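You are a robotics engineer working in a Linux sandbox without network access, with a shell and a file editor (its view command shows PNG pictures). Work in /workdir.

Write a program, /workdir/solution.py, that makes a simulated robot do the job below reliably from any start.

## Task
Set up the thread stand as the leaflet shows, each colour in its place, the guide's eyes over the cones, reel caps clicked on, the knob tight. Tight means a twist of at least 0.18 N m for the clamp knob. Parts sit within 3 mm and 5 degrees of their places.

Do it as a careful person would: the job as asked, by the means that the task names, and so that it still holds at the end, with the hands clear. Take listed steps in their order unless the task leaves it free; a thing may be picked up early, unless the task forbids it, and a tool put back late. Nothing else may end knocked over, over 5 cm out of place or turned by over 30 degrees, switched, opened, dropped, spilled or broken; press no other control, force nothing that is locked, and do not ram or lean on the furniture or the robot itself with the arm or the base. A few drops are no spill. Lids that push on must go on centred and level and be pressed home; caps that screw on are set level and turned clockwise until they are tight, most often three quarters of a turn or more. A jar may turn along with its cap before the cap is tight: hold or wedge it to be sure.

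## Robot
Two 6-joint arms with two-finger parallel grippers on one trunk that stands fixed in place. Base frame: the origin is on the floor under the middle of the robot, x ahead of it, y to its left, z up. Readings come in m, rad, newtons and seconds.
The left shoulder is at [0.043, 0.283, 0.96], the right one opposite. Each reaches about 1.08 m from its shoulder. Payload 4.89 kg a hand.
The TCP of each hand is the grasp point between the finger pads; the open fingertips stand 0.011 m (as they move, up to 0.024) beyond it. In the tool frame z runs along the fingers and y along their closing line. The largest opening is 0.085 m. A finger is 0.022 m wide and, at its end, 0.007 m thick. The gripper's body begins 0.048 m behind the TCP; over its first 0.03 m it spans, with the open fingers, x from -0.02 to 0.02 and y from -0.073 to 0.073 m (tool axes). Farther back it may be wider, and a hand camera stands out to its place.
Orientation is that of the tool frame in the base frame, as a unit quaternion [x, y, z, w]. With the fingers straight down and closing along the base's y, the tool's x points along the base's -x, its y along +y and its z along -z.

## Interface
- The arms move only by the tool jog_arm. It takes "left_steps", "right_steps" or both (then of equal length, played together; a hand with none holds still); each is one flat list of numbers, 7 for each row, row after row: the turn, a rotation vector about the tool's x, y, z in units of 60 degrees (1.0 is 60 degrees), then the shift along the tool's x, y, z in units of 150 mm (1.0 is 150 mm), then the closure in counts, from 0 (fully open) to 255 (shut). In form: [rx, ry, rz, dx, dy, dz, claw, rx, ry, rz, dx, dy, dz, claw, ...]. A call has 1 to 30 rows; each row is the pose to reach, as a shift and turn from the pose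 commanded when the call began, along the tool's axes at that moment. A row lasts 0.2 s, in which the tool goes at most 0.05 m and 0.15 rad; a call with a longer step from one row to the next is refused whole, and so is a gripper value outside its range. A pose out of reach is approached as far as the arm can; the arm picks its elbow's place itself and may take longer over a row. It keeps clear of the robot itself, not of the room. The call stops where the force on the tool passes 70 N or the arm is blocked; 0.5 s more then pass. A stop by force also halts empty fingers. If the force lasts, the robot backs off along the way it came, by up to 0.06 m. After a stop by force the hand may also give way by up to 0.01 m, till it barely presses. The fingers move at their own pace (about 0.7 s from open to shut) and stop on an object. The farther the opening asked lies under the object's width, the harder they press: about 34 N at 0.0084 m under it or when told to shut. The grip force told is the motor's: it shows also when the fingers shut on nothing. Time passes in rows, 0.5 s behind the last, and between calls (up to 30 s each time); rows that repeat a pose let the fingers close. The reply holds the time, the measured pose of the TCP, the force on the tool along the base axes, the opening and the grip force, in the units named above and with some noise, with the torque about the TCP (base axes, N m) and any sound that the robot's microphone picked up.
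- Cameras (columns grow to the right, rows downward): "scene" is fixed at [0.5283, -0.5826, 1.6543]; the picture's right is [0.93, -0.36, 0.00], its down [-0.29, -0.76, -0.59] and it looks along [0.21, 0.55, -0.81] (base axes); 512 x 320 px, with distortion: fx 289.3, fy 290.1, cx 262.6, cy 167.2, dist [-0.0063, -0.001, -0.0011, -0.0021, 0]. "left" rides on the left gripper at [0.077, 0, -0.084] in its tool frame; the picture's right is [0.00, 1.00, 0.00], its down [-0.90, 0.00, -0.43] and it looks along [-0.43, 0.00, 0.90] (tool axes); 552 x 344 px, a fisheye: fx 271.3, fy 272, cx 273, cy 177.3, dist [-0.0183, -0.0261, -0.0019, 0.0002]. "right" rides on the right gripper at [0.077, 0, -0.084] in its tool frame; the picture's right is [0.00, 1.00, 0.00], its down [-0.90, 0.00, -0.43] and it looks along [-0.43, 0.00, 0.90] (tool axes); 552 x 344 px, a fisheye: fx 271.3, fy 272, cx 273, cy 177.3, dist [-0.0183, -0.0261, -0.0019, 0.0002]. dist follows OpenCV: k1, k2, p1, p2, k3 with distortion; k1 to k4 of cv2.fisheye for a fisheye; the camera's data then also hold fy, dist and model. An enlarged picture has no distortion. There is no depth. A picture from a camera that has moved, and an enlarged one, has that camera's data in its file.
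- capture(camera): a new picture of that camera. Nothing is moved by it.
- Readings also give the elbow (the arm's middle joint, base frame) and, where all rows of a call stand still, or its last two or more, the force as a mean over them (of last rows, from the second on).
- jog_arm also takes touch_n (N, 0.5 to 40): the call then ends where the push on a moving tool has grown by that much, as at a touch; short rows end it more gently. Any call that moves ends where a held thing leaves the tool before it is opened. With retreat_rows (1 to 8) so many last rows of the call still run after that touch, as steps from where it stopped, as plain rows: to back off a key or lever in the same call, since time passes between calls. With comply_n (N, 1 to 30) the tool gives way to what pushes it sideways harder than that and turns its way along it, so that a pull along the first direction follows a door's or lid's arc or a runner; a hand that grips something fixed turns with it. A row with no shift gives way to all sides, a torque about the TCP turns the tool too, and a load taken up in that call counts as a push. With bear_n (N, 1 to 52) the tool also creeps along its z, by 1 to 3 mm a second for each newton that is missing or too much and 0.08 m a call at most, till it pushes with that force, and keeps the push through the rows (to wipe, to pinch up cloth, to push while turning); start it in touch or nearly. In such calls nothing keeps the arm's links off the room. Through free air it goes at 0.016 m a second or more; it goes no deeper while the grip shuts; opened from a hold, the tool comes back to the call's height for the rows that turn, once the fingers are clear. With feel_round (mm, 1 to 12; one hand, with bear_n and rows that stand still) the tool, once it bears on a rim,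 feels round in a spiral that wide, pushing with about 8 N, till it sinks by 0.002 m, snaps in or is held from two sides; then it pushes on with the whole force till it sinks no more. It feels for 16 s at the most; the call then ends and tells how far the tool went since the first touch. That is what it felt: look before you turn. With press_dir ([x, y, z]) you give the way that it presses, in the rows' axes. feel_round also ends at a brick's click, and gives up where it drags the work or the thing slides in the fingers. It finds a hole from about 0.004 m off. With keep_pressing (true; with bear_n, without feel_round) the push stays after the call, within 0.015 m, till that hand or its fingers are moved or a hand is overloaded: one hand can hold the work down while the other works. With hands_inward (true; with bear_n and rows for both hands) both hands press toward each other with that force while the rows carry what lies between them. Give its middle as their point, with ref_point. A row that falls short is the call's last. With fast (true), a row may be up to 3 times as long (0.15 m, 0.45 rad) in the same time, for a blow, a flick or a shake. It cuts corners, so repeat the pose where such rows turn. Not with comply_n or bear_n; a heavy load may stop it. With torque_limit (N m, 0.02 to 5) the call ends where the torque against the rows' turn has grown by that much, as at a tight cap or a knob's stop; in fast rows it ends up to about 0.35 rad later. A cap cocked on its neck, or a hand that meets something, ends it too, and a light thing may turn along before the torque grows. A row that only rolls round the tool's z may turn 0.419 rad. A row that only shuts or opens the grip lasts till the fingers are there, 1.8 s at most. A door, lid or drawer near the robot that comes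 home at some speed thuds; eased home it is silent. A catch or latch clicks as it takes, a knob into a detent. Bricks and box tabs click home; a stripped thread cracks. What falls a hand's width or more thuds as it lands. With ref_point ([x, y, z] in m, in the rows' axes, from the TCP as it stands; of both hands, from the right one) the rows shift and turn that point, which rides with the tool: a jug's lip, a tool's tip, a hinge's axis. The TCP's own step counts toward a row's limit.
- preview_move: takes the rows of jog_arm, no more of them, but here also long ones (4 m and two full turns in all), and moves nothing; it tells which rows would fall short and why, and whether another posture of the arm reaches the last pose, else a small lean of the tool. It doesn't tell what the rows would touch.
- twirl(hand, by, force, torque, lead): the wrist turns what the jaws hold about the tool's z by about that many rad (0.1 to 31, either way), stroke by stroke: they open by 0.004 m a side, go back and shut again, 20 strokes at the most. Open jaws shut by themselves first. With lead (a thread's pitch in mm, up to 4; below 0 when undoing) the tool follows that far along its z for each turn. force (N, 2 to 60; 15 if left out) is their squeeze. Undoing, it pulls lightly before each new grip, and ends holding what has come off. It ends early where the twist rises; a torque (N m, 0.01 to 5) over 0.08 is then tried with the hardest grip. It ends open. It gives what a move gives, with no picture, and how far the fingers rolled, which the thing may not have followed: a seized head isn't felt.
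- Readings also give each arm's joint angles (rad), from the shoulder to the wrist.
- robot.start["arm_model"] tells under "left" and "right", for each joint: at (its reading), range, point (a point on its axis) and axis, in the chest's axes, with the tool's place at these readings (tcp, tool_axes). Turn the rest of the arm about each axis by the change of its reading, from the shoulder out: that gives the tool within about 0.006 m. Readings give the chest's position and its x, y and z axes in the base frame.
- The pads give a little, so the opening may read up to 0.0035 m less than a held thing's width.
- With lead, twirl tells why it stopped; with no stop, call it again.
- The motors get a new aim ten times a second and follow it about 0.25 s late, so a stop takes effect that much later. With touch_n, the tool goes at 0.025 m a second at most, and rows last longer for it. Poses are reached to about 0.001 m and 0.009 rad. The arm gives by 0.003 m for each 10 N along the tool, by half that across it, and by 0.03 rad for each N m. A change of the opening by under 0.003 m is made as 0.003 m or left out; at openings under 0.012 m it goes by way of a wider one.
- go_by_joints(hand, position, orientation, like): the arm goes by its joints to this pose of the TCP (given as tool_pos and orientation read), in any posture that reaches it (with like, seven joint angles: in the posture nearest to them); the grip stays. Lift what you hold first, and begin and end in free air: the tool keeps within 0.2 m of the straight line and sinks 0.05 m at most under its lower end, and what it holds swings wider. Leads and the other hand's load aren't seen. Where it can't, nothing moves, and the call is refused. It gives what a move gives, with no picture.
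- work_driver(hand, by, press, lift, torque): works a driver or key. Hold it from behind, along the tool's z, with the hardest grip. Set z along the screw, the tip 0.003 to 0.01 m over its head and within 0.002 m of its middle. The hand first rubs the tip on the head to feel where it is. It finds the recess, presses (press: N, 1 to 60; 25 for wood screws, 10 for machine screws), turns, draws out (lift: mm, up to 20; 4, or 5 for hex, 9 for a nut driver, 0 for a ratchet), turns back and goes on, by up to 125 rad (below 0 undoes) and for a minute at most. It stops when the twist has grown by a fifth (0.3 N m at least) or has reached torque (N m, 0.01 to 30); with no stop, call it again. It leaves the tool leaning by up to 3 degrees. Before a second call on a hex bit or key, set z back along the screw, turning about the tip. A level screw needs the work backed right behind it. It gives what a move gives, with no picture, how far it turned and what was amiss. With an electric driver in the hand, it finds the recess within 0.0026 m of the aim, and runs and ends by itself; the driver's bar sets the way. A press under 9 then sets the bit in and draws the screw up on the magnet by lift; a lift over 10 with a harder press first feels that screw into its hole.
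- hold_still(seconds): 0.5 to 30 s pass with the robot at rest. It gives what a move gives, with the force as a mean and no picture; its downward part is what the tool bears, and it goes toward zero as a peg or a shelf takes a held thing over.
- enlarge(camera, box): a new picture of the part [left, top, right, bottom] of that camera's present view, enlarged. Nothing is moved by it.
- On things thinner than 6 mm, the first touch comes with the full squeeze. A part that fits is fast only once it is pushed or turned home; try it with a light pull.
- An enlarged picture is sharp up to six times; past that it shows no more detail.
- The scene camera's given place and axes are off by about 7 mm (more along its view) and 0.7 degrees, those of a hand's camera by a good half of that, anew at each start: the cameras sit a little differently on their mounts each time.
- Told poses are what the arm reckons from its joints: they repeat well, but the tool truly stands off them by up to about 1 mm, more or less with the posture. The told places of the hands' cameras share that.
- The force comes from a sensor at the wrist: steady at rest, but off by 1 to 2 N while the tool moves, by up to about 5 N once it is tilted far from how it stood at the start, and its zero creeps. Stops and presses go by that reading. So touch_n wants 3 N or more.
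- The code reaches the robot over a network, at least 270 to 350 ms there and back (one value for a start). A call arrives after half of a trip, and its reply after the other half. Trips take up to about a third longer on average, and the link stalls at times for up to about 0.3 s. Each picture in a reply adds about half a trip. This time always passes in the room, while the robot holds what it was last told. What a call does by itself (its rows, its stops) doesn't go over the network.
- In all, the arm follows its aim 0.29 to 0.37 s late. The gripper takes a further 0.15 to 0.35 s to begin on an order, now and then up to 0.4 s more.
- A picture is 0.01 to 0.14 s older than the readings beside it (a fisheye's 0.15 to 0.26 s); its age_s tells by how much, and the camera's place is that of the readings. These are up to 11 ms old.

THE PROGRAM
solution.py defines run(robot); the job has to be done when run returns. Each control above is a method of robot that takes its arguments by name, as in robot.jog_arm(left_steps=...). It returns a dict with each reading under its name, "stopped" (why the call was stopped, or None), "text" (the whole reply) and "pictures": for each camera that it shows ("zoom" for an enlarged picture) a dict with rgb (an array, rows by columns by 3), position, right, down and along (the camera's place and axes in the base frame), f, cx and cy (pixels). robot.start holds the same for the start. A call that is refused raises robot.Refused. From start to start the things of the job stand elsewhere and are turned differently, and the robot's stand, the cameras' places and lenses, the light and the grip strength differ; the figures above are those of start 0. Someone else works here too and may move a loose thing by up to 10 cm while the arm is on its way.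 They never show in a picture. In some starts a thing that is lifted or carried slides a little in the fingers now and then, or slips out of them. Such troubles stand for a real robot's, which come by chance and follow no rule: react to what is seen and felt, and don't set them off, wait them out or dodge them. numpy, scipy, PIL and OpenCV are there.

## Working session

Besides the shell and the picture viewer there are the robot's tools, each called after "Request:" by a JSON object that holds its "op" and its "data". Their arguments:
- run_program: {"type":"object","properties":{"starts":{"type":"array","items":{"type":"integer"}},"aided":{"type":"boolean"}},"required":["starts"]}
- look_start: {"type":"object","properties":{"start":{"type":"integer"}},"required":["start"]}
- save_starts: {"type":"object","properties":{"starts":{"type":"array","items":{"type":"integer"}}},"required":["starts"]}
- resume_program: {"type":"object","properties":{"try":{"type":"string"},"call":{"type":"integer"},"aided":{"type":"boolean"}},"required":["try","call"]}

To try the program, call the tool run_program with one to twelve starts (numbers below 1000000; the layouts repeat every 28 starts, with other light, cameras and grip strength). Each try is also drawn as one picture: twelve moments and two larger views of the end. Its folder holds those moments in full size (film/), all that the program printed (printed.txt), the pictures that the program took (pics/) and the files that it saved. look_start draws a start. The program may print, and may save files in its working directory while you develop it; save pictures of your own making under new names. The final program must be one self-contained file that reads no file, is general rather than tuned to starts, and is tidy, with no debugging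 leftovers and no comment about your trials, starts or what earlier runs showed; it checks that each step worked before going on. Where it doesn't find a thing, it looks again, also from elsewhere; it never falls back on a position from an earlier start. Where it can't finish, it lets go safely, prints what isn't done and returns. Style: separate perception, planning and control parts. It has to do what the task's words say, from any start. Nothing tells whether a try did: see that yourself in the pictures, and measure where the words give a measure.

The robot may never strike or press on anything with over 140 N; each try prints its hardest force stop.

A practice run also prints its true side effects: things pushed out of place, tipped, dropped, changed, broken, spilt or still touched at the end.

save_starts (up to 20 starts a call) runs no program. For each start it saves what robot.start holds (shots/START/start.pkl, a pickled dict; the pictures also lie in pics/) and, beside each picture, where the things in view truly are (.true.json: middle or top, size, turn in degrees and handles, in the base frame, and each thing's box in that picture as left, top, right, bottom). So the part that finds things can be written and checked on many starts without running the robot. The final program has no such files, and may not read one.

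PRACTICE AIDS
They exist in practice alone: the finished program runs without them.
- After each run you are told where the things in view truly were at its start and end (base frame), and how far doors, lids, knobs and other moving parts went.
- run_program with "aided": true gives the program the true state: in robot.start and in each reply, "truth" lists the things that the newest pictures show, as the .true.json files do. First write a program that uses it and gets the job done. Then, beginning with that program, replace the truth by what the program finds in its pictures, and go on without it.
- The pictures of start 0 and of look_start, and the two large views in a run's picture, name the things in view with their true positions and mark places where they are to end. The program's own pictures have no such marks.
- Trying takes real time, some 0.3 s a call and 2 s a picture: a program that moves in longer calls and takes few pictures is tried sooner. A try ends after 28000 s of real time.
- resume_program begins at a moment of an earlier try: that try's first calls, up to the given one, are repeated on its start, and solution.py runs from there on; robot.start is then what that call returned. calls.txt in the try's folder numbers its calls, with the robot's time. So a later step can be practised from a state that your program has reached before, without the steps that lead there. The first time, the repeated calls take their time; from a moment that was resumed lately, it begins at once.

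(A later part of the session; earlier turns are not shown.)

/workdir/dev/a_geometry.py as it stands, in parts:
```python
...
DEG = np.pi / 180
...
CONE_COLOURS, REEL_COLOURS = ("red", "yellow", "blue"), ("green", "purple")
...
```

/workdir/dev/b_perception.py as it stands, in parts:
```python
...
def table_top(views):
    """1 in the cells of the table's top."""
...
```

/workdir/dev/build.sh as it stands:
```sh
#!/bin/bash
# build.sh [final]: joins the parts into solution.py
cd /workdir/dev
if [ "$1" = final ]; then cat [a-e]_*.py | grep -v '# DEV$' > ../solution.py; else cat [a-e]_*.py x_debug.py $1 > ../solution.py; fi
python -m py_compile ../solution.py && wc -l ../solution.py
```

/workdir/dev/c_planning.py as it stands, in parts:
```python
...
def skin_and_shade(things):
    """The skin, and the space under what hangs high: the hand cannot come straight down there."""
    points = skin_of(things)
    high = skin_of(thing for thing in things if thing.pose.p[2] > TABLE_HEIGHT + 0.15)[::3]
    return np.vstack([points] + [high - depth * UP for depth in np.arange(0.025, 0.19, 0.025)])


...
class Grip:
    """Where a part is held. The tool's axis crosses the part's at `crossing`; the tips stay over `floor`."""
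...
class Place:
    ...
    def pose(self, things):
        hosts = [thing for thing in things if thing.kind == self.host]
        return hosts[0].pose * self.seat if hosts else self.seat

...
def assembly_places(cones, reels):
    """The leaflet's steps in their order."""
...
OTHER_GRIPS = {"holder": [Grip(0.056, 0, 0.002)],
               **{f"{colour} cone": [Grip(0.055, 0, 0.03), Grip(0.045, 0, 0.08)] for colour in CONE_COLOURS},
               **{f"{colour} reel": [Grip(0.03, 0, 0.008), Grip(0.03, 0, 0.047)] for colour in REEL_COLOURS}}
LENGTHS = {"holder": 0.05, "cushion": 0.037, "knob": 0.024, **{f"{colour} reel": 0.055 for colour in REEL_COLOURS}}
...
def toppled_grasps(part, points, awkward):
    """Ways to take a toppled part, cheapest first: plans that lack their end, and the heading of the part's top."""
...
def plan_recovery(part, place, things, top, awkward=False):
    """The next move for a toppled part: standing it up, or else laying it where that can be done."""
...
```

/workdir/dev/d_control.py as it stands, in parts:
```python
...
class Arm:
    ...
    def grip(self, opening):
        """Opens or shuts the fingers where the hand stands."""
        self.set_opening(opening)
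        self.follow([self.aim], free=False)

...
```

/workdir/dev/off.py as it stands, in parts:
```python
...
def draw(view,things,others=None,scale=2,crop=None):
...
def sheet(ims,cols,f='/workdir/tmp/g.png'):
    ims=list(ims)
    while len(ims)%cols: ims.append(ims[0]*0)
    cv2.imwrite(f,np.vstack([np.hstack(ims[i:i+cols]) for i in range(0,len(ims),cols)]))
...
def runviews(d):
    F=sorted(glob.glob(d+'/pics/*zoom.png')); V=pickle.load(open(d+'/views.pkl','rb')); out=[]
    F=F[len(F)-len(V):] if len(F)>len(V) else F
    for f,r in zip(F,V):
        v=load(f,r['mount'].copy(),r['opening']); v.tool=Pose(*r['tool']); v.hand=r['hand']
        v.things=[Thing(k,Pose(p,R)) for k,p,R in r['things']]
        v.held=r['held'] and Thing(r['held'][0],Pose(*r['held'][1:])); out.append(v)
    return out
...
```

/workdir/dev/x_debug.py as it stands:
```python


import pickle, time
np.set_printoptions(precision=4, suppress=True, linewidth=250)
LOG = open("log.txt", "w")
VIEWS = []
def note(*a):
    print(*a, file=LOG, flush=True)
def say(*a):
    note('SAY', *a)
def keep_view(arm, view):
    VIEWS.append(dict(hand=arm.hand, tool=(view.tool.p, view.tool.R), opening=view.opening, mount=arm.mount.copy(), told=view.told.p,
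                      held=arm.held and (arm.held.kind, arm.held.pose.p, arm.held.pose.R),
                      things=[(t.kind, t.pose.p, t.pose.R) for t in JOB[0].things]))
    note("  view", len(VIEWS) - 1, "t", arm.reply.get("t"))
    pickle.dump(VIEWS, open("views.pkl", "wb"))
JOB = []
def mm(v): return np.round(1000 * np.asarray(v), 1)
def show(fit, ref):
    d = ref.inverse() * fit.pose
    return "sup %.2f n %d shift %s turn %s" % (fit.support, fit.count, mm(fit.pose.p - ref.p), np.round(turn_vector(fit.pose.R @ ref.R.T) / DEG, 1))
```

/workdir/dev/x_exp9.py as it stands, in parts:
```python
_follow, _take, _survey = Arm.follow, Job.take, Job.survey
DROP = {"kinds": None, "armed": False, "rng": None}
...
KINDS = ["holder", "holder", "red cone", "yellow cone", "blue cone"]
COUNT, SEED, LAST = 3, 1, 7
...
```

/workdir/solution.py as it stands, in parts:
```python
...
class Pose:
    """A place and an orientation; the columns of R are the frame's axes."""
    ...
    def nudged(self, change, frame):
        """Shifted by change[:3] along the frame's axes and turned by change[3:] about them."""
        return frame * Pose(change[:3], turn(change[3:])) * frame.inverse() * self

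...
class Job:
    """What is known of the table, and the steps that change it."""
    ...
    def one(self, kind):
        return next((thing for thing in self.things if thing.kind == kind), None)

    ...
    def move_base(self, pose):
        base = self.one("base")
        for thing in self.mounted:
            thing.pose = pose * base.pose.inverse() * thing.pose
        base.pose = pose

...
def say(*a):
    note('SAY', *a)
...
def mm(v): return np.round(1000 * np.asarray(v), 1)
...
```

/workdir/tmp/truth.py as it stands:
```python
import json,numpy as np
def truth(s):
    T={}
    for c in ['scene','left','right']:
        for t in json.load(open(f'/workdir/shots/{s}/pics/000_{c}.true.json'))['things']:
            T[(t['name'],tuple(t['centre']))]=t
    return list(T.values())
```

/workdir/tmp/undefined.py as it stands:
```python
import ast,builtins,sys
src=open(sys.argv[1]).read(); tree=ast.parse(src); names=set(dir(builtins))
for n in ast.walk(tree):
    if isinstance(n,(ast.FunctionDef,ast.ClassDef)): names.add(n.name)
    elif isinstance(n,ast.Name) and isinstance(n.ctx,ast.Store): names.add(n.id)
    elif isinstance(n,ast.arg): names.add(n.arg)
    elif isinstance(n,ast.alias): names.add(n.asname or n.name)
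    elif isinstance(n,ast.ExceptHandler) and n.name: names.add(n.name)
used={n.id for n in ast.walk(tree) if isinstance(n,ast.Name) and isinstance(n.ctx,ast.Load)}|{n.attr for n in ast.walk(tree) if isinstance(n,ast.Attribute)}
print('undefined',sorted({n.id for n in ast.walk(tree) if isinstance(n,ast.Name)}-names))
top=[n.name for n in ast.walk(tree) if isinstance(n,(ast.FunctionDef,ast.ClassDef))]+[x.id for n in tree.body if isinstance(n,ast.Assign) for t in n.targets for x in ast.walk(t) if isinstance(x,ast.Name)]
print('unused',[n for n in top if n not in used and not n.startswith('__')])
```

Request:
{"op": "run_program", "data": {"starts": [2,4,5,7,11,17,20,24], "aided": true}}

```text
start 2: the program ran to its end; ended at 657 s after 230 calls; force stops 0; side effects: none; picture: runs/027_start2/film.png
truly, at the start (base frame, m): thread stand base middle [0.763, 0.014, 0.782], turned 89.0 degrees; cone holder middle [0.705, 0.211, 0.765], turned -135.0 degrees; cone holder middle [0.905, 0.229, 0.765], turned -68.0 degrees; cone holder middle [0.696, 0.352, 0.765], turned 123.0 degrees; red overlock cone middle [0.838, 0.442, 0.796], turned 156.0 degrees; yellow overlock cone middle [0.962, 0.052, 0.796], turned 18.0 degrees; blue overlock cone middle [1.008, 0.245, 0.796], turned 133.0 degrees; green cotton reel middle [0.912, -0.094, 0.767], turned -107.0 degrees; purple cotton reel middle [0.959, -0.18, 0.767], turned -93.0 degrees; pin cushion middle [0.949, -0.435, 0.758], turned 96.0 degrees; guide mast middle [0.867, -0.276, 0.849], turned -100.0 degrees; thread guide middle [0.612, -0.034, 0.747], turned 94.0 degrees; reel cap middle [0.888, -0.405, 0.748], turned 154.0 degrees; reel cap middle [0.787, -0.214, 0.748], turned -114.0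 degrees; clamp knob middle [0.741, -0.313, 0.752], turned 16.0 degrees; mast block middle [0.867, -0.276, 0.756], turned -100.0 degrees
truly, at the end (base frame, m): thread stand base middle [0.763, 0.014, 0.782], turned 89.0 degrees; cone holder middle [0.752, -0.075, 0.779], turned -146.0 degrees; cone holder middle [0.756, 0.105, 0.779], turned -79.0 degrees; cone holder middle [0.754, 0.014, 0.779], turned 152.0 degrees; red overlock cone middle [0.752, -0.075, 0.814], turned 115.0 degrees; yellow overlock cone middle [0.753, 0.014, 0.814], turned -9.0 degrees; blue overlock cone middle [0.756, 0.104, 0.814], turned 132.0 degrees; green cotton reel middle [0.912, -0.094, 0.767], turned -107.0 degrees; purple cotton reel middle [0.959, -0.18, 0.767], turned -93.0 degrees; pin cushion middle [0.949, -0.435, 0.758], turned 96.0 degrees; guide mast middle [0.704, 0.015, 0.857], turned -91.0 degrees; thread guide middle [0.612, -0.034, 0.747], turned 94.0 degrees; reel cap middle [0.888, -0.405, 0.748], turned 154.0 degrees; reel cap middle [0.787, -0.214, 0.748], turned -114.0 degrees; clamp knob middle [0.741, -0.313, 0.752], turned 16.0 degrees
holder: the left arm was stopped: the held thing left the tool
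holder: the right arm was stopped: the held thing left the tool
yellow cone: the left arm was stopped: the held thing left the tool
The thread stand is set up.

start 4: the program ran to its end; ended at 855 s after 295 calls; force stops 0; side effects: none; picture: runs/027_start4/film.png
truly, at the start (base frame, m): thread stand base middle [0.861, -0.002, 0.782], turned -87.0 degrees; cone holder middle [0.884, 0.213, 0.765], turned -122.0 degrees; cone holder middle [0.666, 0.37, 0.765], turned -148.0 degrees; cone holder middle [0.713, 0.124, 0.765], turned -29.0 degrees; red overlock cone middle [0.853, 0.451, 0.796], turned -109.0 degrees; yellow overlock cone middle [1.052, 0.322, 0.796], turned -137.0 degrees; blue overlock cone middle [0.786, 0.307, 0.796], turned 153.0 degrees; green cotton reel middle [0.61, -0.43, 0.767], turned 177.0 degrees; purple cotton reel middle [0.973, -0.367, 0.767], turned -113.0 degrees; pin cushion middle [0.808, -0.487, 0.758], turned 40.0 degrees; guide mast middle [0.819, -0.244, 0.849], turned -58.0 degrees; thread guide middle [0.683, -0.065, 0.747], turned -94.0 degrees; reel cap middle [0.63, -0.365, 0.748], turned -25.0 degrees; reel cap middle [0.648, -0.25, 0.748], turned -91.0 degrees; clamp knob middle [0.905, -0.271, 0.752], turned -18.0 degrees; mast block middle [0.819, -0.244, 0.756], turned -58.0 degrees
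truly, at the end (base frame, m): thread stand base middle [0.861, -0.002, 0.782], turned -87.0 degrees; cone holder middle [0.874, -0.091, 0.779], turned -149.0 degrees; cone holder middle [0.863, 0.089, 0.779], turned 177.0 degrees; cone holder middle [0.869, -0.001, 0.779], turned 118.0 degrees; red overlock cone middle [0.862, 0.089, 0.814], turned 120.0 degrees; yellow overlock cone middle [0.9, 0.031, 0.808], turned -152.0 degrees; blue overlock cone middle [0.786, 0.307, 0.796], turned 153.0 degrees; green cotton reel middle [0.61, -0.43, 0.767], turned 177.0 degrees; purple cotton reel middle [0.973, -0.367, 0.767], turned -113.0 degrees; pin cushion middle [0.808, -0.487, 0.758], turned 40.0 degrees; guide mast middle [0.92, 0.002, 0.857], turned -87.0 degrees; thread guide middle [0.683, -0.065, 0.747], turned -94.0 degrees; reel cap middle [0.63, -0.365, 0.748], turned -25.0 degrees; reel cap middle [0.648, -0.25, 0.748], turned -91.0 degrees; clamp knob middle [0.905, -0.271, 0.752], turned -18.0 degrees
holder: the left arm was stopped: the held thing left the tool
holder: the holder is not where it was
red cone: the left arm was stopped: the held thing left the tool
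yellow cone: something has been moved
yellow cone: the left arm was stopped: the held thing left the tool
yellow cone: there is no way to bring the yellow cone to its place
yellow cone: there is no way to bring the yellow cone to its place
yellow cone: there is no way to bring the yellow cone to its place
yellow cone: there is no way to bring the yellow cone to its place
yellow cone: there is no way to bring the yellow cone to its place
yellow cone: there is no way to bring the yellow cone to its place
yellow cone: there is no way to bring the yellow cone to its place
Stopped: the yellow cone could not be fitted. Not done: fit the yellow cone, fit the blue cone, tighten the knob, straighten the guide.

start 5: the program ran to its end; ended at 467 s after 155 calls; force stops 0; side effects: none; picture: runs/027_start5/film.png
truly, at the start (base frame, m): thread stand base middle [0.804, 0.018, 0.782], turned -92.0 degrees; cone holder middle [0.621, 0.332, 0.765], turned 111.0 degrees; cone holder middle [0.758, 0.473, 0.765], turned -175.0 degrees; cone holder middle [0.953, 0.368, 0.765], turned -78.0 degrees; red overlock cone middle [0.806, 0.234, 0.796], turned 59.0 degrees; yellow overlock cone middle [0.715, 0.231, 0.796], turned -80.0 degrees; blue overlock cone middle [0.954, 0.165, 0.796], turned -45.0 degrees; green cotton reel middle [0.971, -0.397, 0.767], turned 173.0 degrees; purple cotton reel middle [0.745, -0.46, 0.767], turned 72.0 degrees; pin cushion middle [0.799, -0.38, 0.758], turned 14.0 degrees; guide mast middle [0.831, -0.263, 0.849], turned -92.0 degrees; thread guide middle [0.625, -0.055, 0.747], turned -89.0 degrees; reel cap middle [0.888, -0.184, 0.748], turned 82.0 degrees; reel cap middle [0.748, -0.234, 0.748], turned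 -47.0 degrees; clamp knob middle [0.615, -0.483, 0.752], turned -45.0 degrees; mast block middle [0.831, -0.263, 0.756], turned -92.0 degrees
truly, at the end (base frame, m): thread stand base middle [0.804, 0.018, 0.782], turned -92.0 degrees; cone holder middle [0.768, 0.23, 0.835], turned 96.0 degrees; cone holder middle [0.815, 0.108, 0.779], turned 152.0 degrees; cone holder middle [0.812, 0.018, 0.779], turned 10.0 degrees; red overlock cone middle [0.806, 0.234, 0.796], turned 59.0 degrees; yellow overlock cone middle [0.715, 0.231, 0.796], turned -80.0 degrees; blue overlock cone middle [0.954, 0.165, 0.796], turned -45.0 degrees; green cotton reel middle [0.971, -0.397, 0.767], turned 173.0 degrees; purple cotton reel middle [0.745, -0.46, 0.767], turned 72.0 degrees; pin cushion middle [0.799, -0.38, 0.758], turned 14.0 degrees; guide mast middle [0.862, 0.017, 0.857], turned -92.0 degrees; thread guide middle [0.625, -0.055, 0.747], turned -89.0 degrees; reel cap middle [0.888, -0.184, 0.748], turned 82.0 degrees; reel cap middle [0.748, -0.234, 0.748], turned -47.0 degrees; clamp knob middle [0.615, -0.483, 0.752], turned -45.0 degrees
holder: the left arm was stopped: the held thing left the tool
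holder: there is no way to bring the holder to its place
Stopped: the holder is not to be found. Not done: fit the holder, fit the red cone, fit the yellow cone, fit the blue cone, tighten the knob, straighten the guide.

start 7: the program ran to its end; ended at 756 s after 277 calls; force stops 0; side effects: none; picture: runs/027_start7/film.png
truly, at the start (base frame, m): thread stand base middle [0.798, 0.05, 0.782], turned -87.0 degrees; cone holder middle [0.697, 0.295, 0.765], turned 79.0 degrees; cone holder middle [0.866, 0.457, 0.765], turned 133.0 degrees; cone holder middle [0.674, 0.401, 0.765], turned -107.0 degrees; red overlock cone middle [1.031, 0.382, 0.796], turned -123.0 degrees; yellow overlock cone middle [0.784, 0.333, 0.796], turned -157.0 degrees; blue overlock cone middle [0.957, -0.004, 0.796], turned -13.0 degrees; green cotton reel middle [0.824, -0.346, 0.767], turned 122.0 degrees; purple cotton reel middle [0.604, -0.226, 0.767], turned 41.0 degrees; pin cushion middle [0.955, -0.284, 0.758], turned 137.0 degrees; guide mast middle [0.787, -0.154, 0.849], turned -96.0 degrees; thread guide middle [0.652, -0.076, 0.747], turned 87.0 degrees; reel cap middle [0.767, -0.326, 0.748], turned -178.0 degrees; reel cap middle [0.668, -0.336, 0.748], turned 8.0 degrees; clamp knob middle [0.866, -0.219, 0.752], turned -109.0 degrees; mast block middle [0.787, -0.154, 0.756], turned -96.0 degrees
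truly, at the end (base frame, m): thread stand base middle [0.798, 0.05, 0.782], turned -87.0 degrees; cone holder middle [0.801, 0.14, 0.779], turned 72.0 degrees; cone holder middle [0.806, 0.05, 0.779], turned -14.0 degrees; cone holder middle [0.811, -0.039, 0.779], turned -62.0 degrees; red overlock cone middle [0.801, 0.141, 0.814], turned -119.0 degrees; yellow overlock cone middle [0.806, 0.05, 0.814], turned 66.0 degrees; blue overlock cone middle [0.812, -0.039, 0.814], turned -47.0 degrees; green cotton reel middle [0.824, -0.346, 0.767], turned 122.0 degrees; purple cotton reel middle [0.604, -0.226, 0.767], turned 41.0 degrees; pin cushion middle [0.955, -0.284, 0.758], turned 137.0 degrees; guide mast middle [0.856, 0.053, 0.857], turned -87.0 degrees; thread guide middle [0.652, -0.076, 0.747], turned 87.0 degrees; reel cap middle [0.767, -0.326, 0.748], turned -178.0 degrees; reel cap middle [0.668, -0.336, 0.748], turned 8.0 degrees; clamp knob middle [0.866, -0.219, 0.752], turned -109.0 degrees
holder: the left arm was stopped: the held thing left the tool
red cone: the red cone is not where it was
yellow cone: the left arm was stopped: the held thing left the tool
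blue cone: the right arm was stopped: the held thing left the tool
The thread stand is set up.

start 11: the program ran to its end; ended at 384 s after 153 calls; force stops 0; side effects: stand holder0 on the floor; stand holder1 on the floor; picture: runs/027_start11/film.png
truly, at the start (base frame, m): thread stand base middle [0.853, 0.013, 0.782], turned 79.0 degrees; cone holder middle [0.684, 0.156, 0.765], turned 89.0 degrees; cone holder middle [0.63, 0.254, 0.765], turned 30.0 degrees; cone holder middle [0.865, 0.368, 0.765], turned -20.0 degrees; red overlock cone middle [0.973, 0.359, 0.796], turned -49.0 degrees; yellow overlock cone middle [0.935, 0.243, 0.796], turned -135.0 degrees; blue overlock cone middle [0.724, 0.313, 0.796], turned -84.0 degrees; green cotton reel middle [0.706, -0.444, 0.767], turned -100.0 degrees; purple cotton reel middle [0.874, -0.237, 0.767], turned -18.0 degrees; pin cushion middle [0.824, -0.387, 0.758], turned -94.0 degrees; guide mast middle [0.981, -0.222, 0.849], turned -112.0 degrees; thread guide middle [0.662, -0.025, 0.747], turned 81.0 degrees; reel cap middle [0.736, -0.234, 0.748], turned -138.0 degrees; reel cap middle [0.794, -0.236, 0.748], turned 15.0 degrees; clamp knob middle [0.598, -0.207, 0.752], turned -116.0 degrees
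truly, at the end (base frame, m): thread stand base middle [0.853, 0.013, 0.782], turned 79.0 degrees; cone holder middle [0.325, 0.144, 0.025], turned -10.0 degrees; cone holder middle [0.066, 0.577, 0.018], turned -45.0 degrees; cone holder middle [0.828, -0.075, 0.779], turned -62.0 degrees; red overlock cone middle [0.973, 0.359, 0.796], turned -49.0 degrees; yellow overlock cone middle [0.935, 0.243, 0.796], turned -135.0 degrees; blue overlock cone middle [0.724, 0.313, 0.796], turned -84.0 degrees; green cotton reel middle [0.706, -0.444, 0.767], turned -100.0 degrees; purple cotton reel middle [0.874, -0.237, 0.767], turned -18.0 degrees; pin cushion middle [0.824, -0.387, 0.758], turned -94.0 degrees; guide mast middle [0.796, 0.024, 0.857], turned -101.0 degrees; thread guide middle [0.662, -0.025, 0.747], turned 81.0 degrees; reel cap middle [0.736, -0.234, 0.748], turned -138.0 degrees; reel cap middle [0.794, -0.236, 0.748], turned 15.0 degrees; clamp knob middle [0.598, -0.207, 0.752], turned -116.0 degrees
holder: the right arm was stopped: the held thing left the tool
holder: the right arm was stopped: the held thing left the tool
holder: there is no way to bring the holder to its place
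Stopped: the holder is not to be found. Not done: fit the holder, fit the holder, fit the red cone, fit the yellow cone, fit the blue cone, tighten the knob, straighten the guide.

start 17: the program ran to its end; ended at 697 s after 258 calls; force stops 0; side effects: none; picture: runs/027_start17/film.png
truly, at the start (base frame, m): thread stand base middle [0.805, 0.003, 0.782], turned -93.0 degrees; cone holder middle [0.751, 0.211, 0.765], turned -41.0 degrees; cone holder middle [0.955, 0.413, 0.765], turned 86.0 degrees; cone holder middle [0.645, 0.338, 0.765], turned -44.0 degrees; red overlock cone middle [0.873, 0.258, 0.796], turned -126.0 degrees; yellow overlock cone middle [0.811, 0.42, 0.796], turned 63.0 degrees; blue overlock cone middle [0.941, 0.117, 0.796], turned 167.0 degrees; green cotton reel middle [0.609, -0.272, 0.767], turned -172.0 degrees; purple cotton reel middle [0.613, -0.114, 0.767], turned 144.0 degrees; pin cushion middle [0.785, -0.187, 0.758], turned -71.0 degrees; guide mast middle [0.899, -0.197, 0.849], turned -89.0 degrees; thread guide middle [0.626, 0.035, 0.747], turned -75.0 degrees; reel cap middle [0.931, -0.406, 0.748], turned 10.0 degrees; reel cap middle [0.817, -0.341, 0.748], turned -147.0 degrees; clamp knob middle [0.669, -0.452, 0.752], turned 29.0 degrees
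truly, at the end (base frame, m): thread stand base middle [0.805, 0.003, 0.782], turned -93.0 degrees; cone holder middle [0.813, 0.002, 0.779], turned -147.0 degrees; cone holder middle [0.808, -0.088, 0.779], turned 53.0 degrees; cone holder middle [0.818, 0.092, 0.779], turned -67.0 degrees; red overlock cone middle [0.817, 0.092, 0.814], turned -139.0 degrees; yellow overlock cone middle [0.813, 0.002, 0.814], turned -21.0 degrees; blue overlock cone middle [0.807, -0.087, 0.814], turned 134.0 degrees; green cotton reel middle [0.609, -0.272, 0.767], turned -172.0 degrees; purple cotton reel middle [0.613, -0.114, 0.767], turned 144.0 degrees; pin cushion middle [0.785, -0.187, 0.758], turned -71.0 degrees; guide mast middle [0.863, 0.0, 0.857], turned -93.0 degrees; thread guide middle [0.626, 0.035, 0.747], turned -75.0 degrees; reel cap middle [0.931, -0.406, 0.748], turned 10.0 degrees; reel cap middle [0.817, -0.341, 0.748], turned -147.0 degrees; clamp knob middle [0.669, -0.452, 0.752], turned 29.0 degrees
holder: the left arm was stopped: the held thing left the tool
yellow cone: the left arm was stopped: the held thing left the tool
blue cone: the left arm was stopped: the held thing left the tool
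The thread stand is set up.

start 20: the program ran to its end; ended at 762 s after 280 calls; force stops 0; side effects: none; picture: runs/027_start20/film.png
truly, at the start (base frame, m): thread stand base middle [0.804, -0.026, 0.782], turned -86.0 degrees; cone holder middle [0.625, 0.109, 0.765], turned -171.0 degrees; cone holder middle [1.032, 0.293, 0.765], turned -147.0 degrees; cone holder middle [0.816, 0.428, 0.765], turned 95.0 degrees; red overlock cone middle [0.72, 0.499, 0.796], turned -8.0 degrees; yellow overlock cone middle [0.912, 0.525, 0.796], turned -121.0 degrees; blue overlock cone middle [0.891, 0.209, 0.796], turned 114.0 degrees; green cotton reel middle [0.955, -0.388, 0.767], turned 153.0 degrees; purple cotton reel middle [0.958, 0.042, 0.767], turned 93.0 degrees; pin cushion middle [0.848, -0.316, 0.758], turned 92.0 degrees; guide mast middle [0.901, -0.235, 0.849], turned -82.0 degrees; thread guide middle [0.709, 0.314, 0.747], turned 0.0 degrees; reel cap middle [0.685, -0.35, 0.748], turned 136.0 degrees; reel cap middle [0.798, -0.393, 0.748], turned -101.0 degrees; clamp knob middle [0.663, -0.217, 0.752], turned 130.0 degrees; mast block middle [0.901, -0.235, 0.756], turned -82.0 degrees
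truly, at the end (base frame, m): thread stand base middle [0.804, -0.026, 0.782], turned -86.0 degrees; cone holder middle [0.812, -0.025, 0.779], turned 73.0 degrees; cone holder middle [0.818, -0.115, 0.779], turned -162.0 degrees; cone holder middle [0.805, 0.065, 0.779], turned -5.0 degrees; red overlock cone middle [0.805, 0.066, 0.814], turned -118.0 degrees; yellow overlock cone middle [0.812, -0.025, 0.814], turned -179.0 degrees; blue overlock cone middle [0.818, -0.114, 0.814], turned 88.0 degrees; green cotton reel middle [0.955, -0.388, 0.767], turned 153.0 degrees; purple cotton reel middle [0.958, 0.042, 0.767], turned 93.0 degrees; pin cushion middle [0.848, -0.316, 0.758], turned 92.0 degrees; guide mast middle [0.861, -0.022, 0.857], turned -86.0 degrees; thread guide middle [0.708, 0.312, 0.747], turned -1.0 degrees; reel cap middle [0.685, -0.35, 0.748], turned 136.0 degrees; reel cap middle [0.798, -0.393, 0.748], turned -101.0 degrees; clamp knob middle [0.663, -0.217, 0.752], turned 130.0 degrees
holder: the left arm was stopped: the held thing left the tool
red cone: the left arm was stopped: the held thing left the tool
yellow cone: the left arm was stopped: the held thing left the tool
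The thread stand is set up.

start 24: the program ran to its end; ended at 719 s after 261 calls; force stops 0; side effects: none; picture: runs/027_start24/film.png
truly, at the start (base frame, m): thread stand base middle [0.798, -0.035, 0.782], turned -90.0 degrees; cone holder middle [0.94, -0.077, 0.765], turned -110.0 degrees; cone holder middle [0.888, 0.188, 0.765], turned 61.0 degrees; cone holder middle [0.858, 0.359, 0.765], turned 122.0 degrees; red overlock cone middle [0.64, 0.171, 0.796], turned 25.0 degrees; yellow overlock cone middle [0.93, 0.063, 0.796], turned -97.0 degrees; blue overlock cone middle [0.792, 0.174, 0.796], turned -129.0 degrees; green cotton reel middle [0.959, -0.295, 0.767], turned -119.0 degrees; purple cotton reel middle [0.881, -0.495, 0.767], turned -157.0 degrees; pin cushion middle [0.696, -0.334, 0.758], turned 54.0 degrees; guide mast middle [0.866, -0.249, 0.849], turned -105.0 degrees; thread guide middle [0.636, -0.098, 0.747], turned -93.0 degrees; reel cap middle [0.854, -0.334, 0.748], turned 153.0 degrees; reel cap middle [0.621, -0.301, 0.748], turned 146.0 degrees; clamp knob middle [0.695, -0.399, 0.752], turned 23.0 degrees
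truly, at the end (base frame, m): thread stand base middle [0.798, -0.035, 0.782], turned -90.0 degrees; cone holder middle [0.807, -0.125, 0.779], turned -130.0 degrees; cone holder middle [0.806, 0.055, 0.779], turned 137.0 degrees; cone holder middle [0.806, -0.035, 0.779], turned -29.0 degrees; red overlock cone middle [0.805, 0.055, 0.814], turned 15.0 degrees; yellow overlock cone middle [0.806, -0.034, 0.814], turned -162.0 degrees; blue overlock cone middle [0.808, -0.124, 0.814], turned -68.0 degrees; green cotton reel middle [0.959, -0.295, 0.767], turned -119.0 degrees; purple cotton reel middle [0.881, -0.495, 0.767], turned -157.0 degrees; pin cushion middle [0.696, -0.334, 0.758], turned 54.0 degrees; guide mast middle [0.856, -0.035, 0.857], turned -90.0 degrees; thread guide middle [0.636, -0.098, 0.747], turned -93.0 degrees; reel cap middle [0.854, -0.334, 0.748], turned 153.0 degrees; reel cap middle [0.621, -0.301, 0.748], turned 146.0 degrees; clamp knob middle [0.695, -0.399, 0.752], turned 23.0 degrees
holder: the left arm was stopped: the held thing left the tool
yellow cone: the left arm was stopped: the held thing left the tool
blue cone: the left arm was stopped: the held thing left the tool
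The thread stand is set up.
```

```bash
cd /workdir; for s in 2 4 5 7 11 17 20 24; do echo "=== $s"; grep "SAY DROP\|lies\|examined\|SETBACK\|staged" runs/027_start$s/log.txt | grep -v "left the tool" | cut -c1-130 | awk '!(/no way/ && n++>0)' | head -22; done
```

```text
=== 2
SAY DROP holder [0.7252 0.0819 1.0144] in base [0.0672 0.0378 0.2749]
SAY    examined holder sup 0.92 164 [0.7249 0.0824 0.7543] tilt 0
SAY DROP holder [0.7261 0.0818 0.9433] in base [0.0667 0.0367 0.2042]
SAY    examined holder sup 0.91 163 [0.7258 0.0814 0.7541] tilt 0
SAY DROP yellow cone [0.8405 0.0262 0.8747] in base [ 0.013  -0.079   0.1348]
SAY    lies: yellow overlock cone [0.924, 0.024, 0.765] 96
SAY    examined yellow cone sup 0.79 380 [0.8671 0.0259 0.7707] tilt 96
SAY    examined yellow cone sup 0.85 372 [ 0.627  -0.2134  0.7702] tilt 96
SAY    examined yellow cone sup 1.00 251 [0.707  0.2676 0.7399] tilt 0
=== 4
SAY DROP holder [0.8111 0.1626 0.8755] in base [-0.1669 -0.0402  0.1359]
SAY    examined holder sup 0.84 158 [0.8114 0.1694 0.7395] tilt 0
SETBACK the holder is not where it was
SAY    examined holder sup 0.88 158 [0.769  0.1929 0.7393] tilt 0
SAY DROP red cone [0.8615 0.1607 0.8748] in base [-0.1615  0.01    0.1352]
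SAY    lies: red overlock cone [0.855, 0.247, 0.765] 96
SAY    examined red cone sup 0.79 385 [0.8572 0.192  0.7696] tilt 96
SAY    examined red cone sup 0.85 373 [0.646  0.0868 0.7691] tilt 96
SAY    examined red cone sup 0.98 252 [ 0.7188 -0.3148  0.7395] tilt 0
SETBACK something has been moved
SAY DROP yellow cone [0.9209 0.092  1.015 ] in base [-0.0893  0.0648  0.275 ]
SAY    lies: yellow overlock cone [0.9, 0.031, 0.808] 55
SAY    examined yellow cone sup 0.74 332 [0.9187 0.0742 0.7751] tilt 54
SETBACK there is no way to bring the yellow cone to its place
=== 5
SAY DROP holder [0.7094 0.23   0.875 ] in base [-0.2074 -0.1031  0.1355]
SAY    examined yellow cone sup 0.52 252 [0.7155 0.23   0.741 ] tilt 0
SAY    examined yellow cone sup 0.53 253 [0.7157 0.2302 0.741 ] tilt 0
SAY    examined holder sup 0.29 210 [0.755  0.2102 0.7671] tilt 111
SETBACK there is no way to bring the holder to its place
SAY    examined yellow cone sup 0.98 251 [0.7156 0.23   0.739 ] tilt 0
SAY    examined holder sup 0.37 160 [ 1.1764 -0.5955  0.7695] tilt 70
SAY    examined holder sup 0.46 200 [0.8033 0.2339 0.7471] tilt 54
=== 7
SAY DROP holder [0.7641 0.2134 0.8746] in base [-0.1661 -0.0239  0.1356]
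SAY    lies: cone holder [0.761, 0.19, 0.767] 91
SAY    examined holder sup 0.94 246 [0.7571 0.2147 0.768 ] tilt 90
SAY    examined holder sup 0.93 158 [0.6479 0.2297 0.741 ] tilt 0
SETBACK the red cone is not where it was
SAY    examined red cone sup 0.98 125 [1.0799 0.3337 0.7403] tilt 0
SAY DROP yellow cone [0.7934 0.2154 0.975 ] in base [-0.1655  0.0051  0.2348]
SAY    lies: yellow overlock cone [0.79, 0.306, 0.765] 96
SAY    examined yellow cone sup 0.82 377 [0.793  0.2506 0.771 ] tilt 96
SAY    examined yellow cone sup 0.98 252 [0.7133 0.3017 0.7408] tilt 0
SAY DROP blue cone [ 0.9028 -0.0167  0.8752] in base [0.0725 0.1012 0.135 ]
SAY    lies: blue overlock cone [0.986, -0.009, 0.765] 97
SAY    examined blue cone sup 0.90 287 [ 0.9305 -0.013   0.7708] tilt 97
SAY    examined blue cone sup 0.86 386 [0.6572 0.2981 0.7712] tilt 96
SAY    examined blue cone sup 0.98 252 [0.7133 0.3014 0.7409] tilt 0
=== 11
SAY DROP holder [0.7643 0.0282 1.0154] in base [-0.0018  0.091   0.2753]
SAY DROP holder [0.7678 0.0287 1.015 ] in base [-0.0015  0.0882  0.2753]
SAY    lies: cone holder [0.066, 0.576, 0.018] 110
SETBACK there is no way to bring the holder to its place
=== 17
SAY DROP holder [0.7718 0.1735 0.8747] in base [-0.169  -0.0414  0.1347]
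SAY    examined holder sup 0.91 158 [0.7546 0.1741 0.7401] tilt 0
SAY DROP yellow cone [0.8121 0.1692 0.9051] in base [-0.167  -0.0011  0.1652]
SAY    lies: yellow overlock cone [0.822, 0.264, 0.764] 98
SAY    examined yellow cone sup 0.78 395 [0.8157 0.2083 0.7703] tilt 96
SAY    examined yellow cone sup 0.96 251 [0.8122 0.2566 0.7401] tilt 0
SAY DROP blue cone [0.9129 0.1269 0.9784] in base [-0.1305  0.1013  0.2388]
SAY    lies: blue overlock cone [1.003, 0.144, 0.765] 96
SAY    examined blue cone sup 0.80 381 [0.9498 0.1256 0.7712] tilt 96
SAY    examined blue cone sup 0.83 381 [0.6663 0.2667 0.7698] tilt 96
SAY    examined blue cone sup 0.98 254 [0.8134 0.2566 0.7401] tilt 0
=== 20
SAY DROP holder [0.8153 0.3732 0.8755] in base [-0.3974  0.0405  0.1362]
SAY    lies: cone holder [0.801, 0.354, 0.766] 93
SAY    examined holder sup 0.70 257 [0.8107 0.3776 0.7655] tilt 93
SAY    examined holder sup 0.91 158 [0.6768 0.0159 0.7394] tilt 0
SAY DROP red cone [0.7464 0.3675 0.8747] in base [-0.3959 -0.0293  0.1348]
SAY    lies: red overlock cone [0.752, 0.447, 0.765] 96
SAY    examined red cone sup 0.84 393 [0.75   0.3915 0.7679] tilt 94
SAY    examined red cone sup 0.99 252 [ 0.753  -0.2615  0.7389] tilt 0
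SAY DROP yellow cone [0.8192 0.0094 0.9758] in base [-0.0343  0.0177  0.2363]
SAY    lies: yellow overlock cone [0.86, 0.037, 0.779] 96
SAY    examined yellow cone sup 0.70 340 [0.8177 0.0068 0.7838] tilt 98
SAY    examined yellow cone sup 0.79 380 [0.6346 0.1968 0.7697] tilt 96
SAY    examined yellow cone sup 0.99 253 [ 0.7531 -0.2598  0.7388] tilt 0
=== 24
SAY DROP holder [0.8401 0.109  0.8753] in base [-0.1442  0.0419  0.1359]
SAY    lies: cone holder [0.843, 0.124, 0.773] 21
SAY    examined holder sup 0.80 321 [0.8434 0.1167 0.7489] tilt 20
SAY    examined holder sup 0.86 158 [0.6982 0.2825 0.7403] tilt 0
SAY DROP yellow cone [0.8489 0.0255 1.0152] in base [-0.06    0.0505  0.2764]
SAY    lies: yellow overlock cone [0.946, 0.031, 0.765] 96
SAY    examined yellow cone sup 0.92 343 [0.891  0.0335 0.7698] tilt 96
SAY    examined yellow cone sup 0.83 372 [0.6692 0.1188 0.7699] tilt 96
SAY    examined yellow cone sup 0.96 251 [0.696  0.2696 0.7395] tilt 0
SAY DROP blue cone [0.7969 0.0768 0.9748] in base [-0.1111 -0.002   0.2361]
SAY    lies: blue overlock cone [0.777, 0.142, 0.77] 108
SAY    examined blue cone sup 0.85 365 [0.7952 0.0928 0.7866] tilt 108
SAY    examined blue cone sup 0.99 251 [0.7141 0.3109 0.7391] tilt 0
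```

```bash
cd /workdir; grep -n -B8 "examined yellow cone sup 0.74" runs/027_start4/log.txt | grep view; cat > tmp/t56.py <<'E'
exec(open('/workdir/dev/off.py').read())
V=runviews('/workdir/runs/027_start4'); top=table_top(V[:4]); things=V[-1].things
part=[t for t in things if t.kind=='yellow cone'][0]; print(part.pose.p,part.pose.tilt/DEG,part.middle)
place=assembly_places(CONE_COLOURS,REEL_COLOURS)[5]
i=int(sys.argv[1]); sheet([draw(v,[part],[t for t in things],1) for v in V[i:i+2]],2)
for extra in ([],[Grip(0.024,0,0.104)]):
    OTHER_GRIPS['yellow cone']=OTHER_GRIPS['yellow cone']+extra
    t0=time.time(); pts=skin_and_shade([t for t in things if t is not part])
    g=toppled_grasps(part,pts,True); print(len(g),[(round(a.cost,1),a.hand,a.grip.crossing) for a,_ in g[:5]])
    pl=plan_recovery(part,place,things,top); print(pl and (pl.cost,pl.hand,pl.grip,pl.place.seat.tilt/DEG),time.time()-t0)
E
python tmp/t56.py $(grep -B8 "examined yellow cone sup 0.74" runs/027_start4/log.txt | grep view | head -1 | awk '{print $2}')
```

```text
414-  view 64 t 616.2
417-  view 65 t 626.5
419-  view 66 t 631.2
[0.9191 0.0734 0.7752] 54.47274942123867 [0.9006 0.0323 0.8073]
0 []
None 16.876351833343506
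60 [(np.float64(5.6), 'right', 0.104), (np.float64(5.6), 'right', 0.104), (np.float64(5.6), 'right', 0.104), (np.float64(5.7), 'right', 0.104), (np.float64(5.7), 'right', 0.104)]
(np.float64(5.978737087676707), 'right', Grip(width=0.024, floor=0, crossing=0.104, azimuths=None, offset=0.0, cost=0.0, spare=0.016), np.float64(0.0)) 18.990110874176025
```

View /workdir/tmp/g.png

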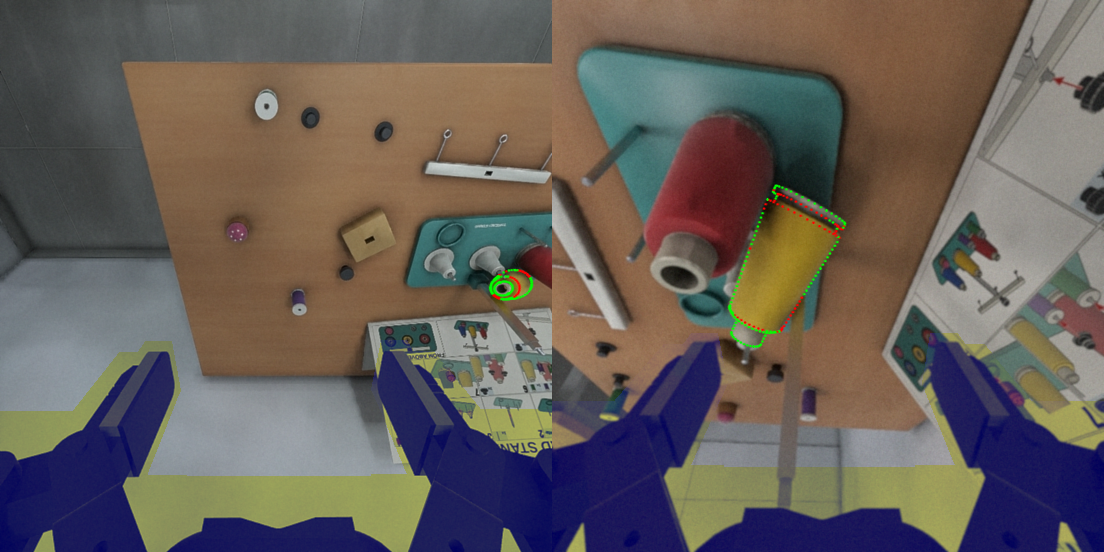

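```bash
cd /workdir; python - <<'E'
p='dev/c_planning.py'; s=open(p).read()
old='''               **{f"{colour} cone": [Grip(0.055, 0, 0.03), Grip(0.045, 0, 0.08)] for colour in CONE_COLOURS},
'''
new='''               **{f"{colour} cone": [Grip(0.055, 0, 0.03), Grip(0.045, 0, 0.08), Grip(0.024, 0, 0.107, cost=4)]
                  for colour in CONE_COLOURS},
'''
assert old in s; s=s.replace(old,new); open(p,'w').write(s)
s=open('dev/x_exp9.py').read()
s+='''
_survey9, _take9 = Job.survey, Job.take
FAKE = {"at": [], "n": 0, "rng": None}
def jolt(rng, about):
    a = rng.uniform(0, 2 * np.pi)
    return [*(rng.uniform(0.03, 0.1) * np.array([np.cos(a), np.sin(a)])), 0, 0, 0, rng.uniform(-20, 20) * DEG], Pose(about)
def survey10(self):
    global LAST
    places = _survey(self)
    if abs(self.one("base").pose.p[0] - 0.861) < 0.004:
        rng = DROP["rng"] = np.random.default_rng(int(1e4 * abs(self.one("base").pose.p[0])) + SEED)
        DROP["kinds"] = list(rng.choice(KINDS, COUNT, replace=False))
        return places[:7]
    DROP["kinds"] = []
    rng = FAKE["rng"] = np.random.default_rng(int(1e4 * abs(self.one("base").pose.p[0])))
    FAKE["at"] = [rng.integers(0, 4), rng.integers(4, 9), rng.integers(9, 14)]
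    j = jolt(rng, self.one("block").pose.p)
    for k in ("block", "mast"):
        self.one(k).pose = self.one(k).pose.nudged(*j)
    say("FAKE block", mm(j[0][:2]), FAKE["at"])
    return places
def take10(self, plan):
    _take9(self, plan)
    if len(self.filled) in FAKE["at"]:
        FAKE["at"].remove(len(self.filled))
        j = jolt(FAKE["rng"], self.one("base").pose.p)
        self.move_base(self.one("base").pose.nudged(*j))
        say("FAKE base", mm(j[0][:2]), round(j[0][5] / DEG), "holding", plan.part.kind)
Job.survey, Job.take = survey10, take10
'''
open('dev/x_exp10.py','w').write(s)
E
dev/build.sh x_exp10.py; python tmp/undefined.py solution.py
```

```text
2385 ../solution.py
undefined []
unused ['run', '_survey9']
```

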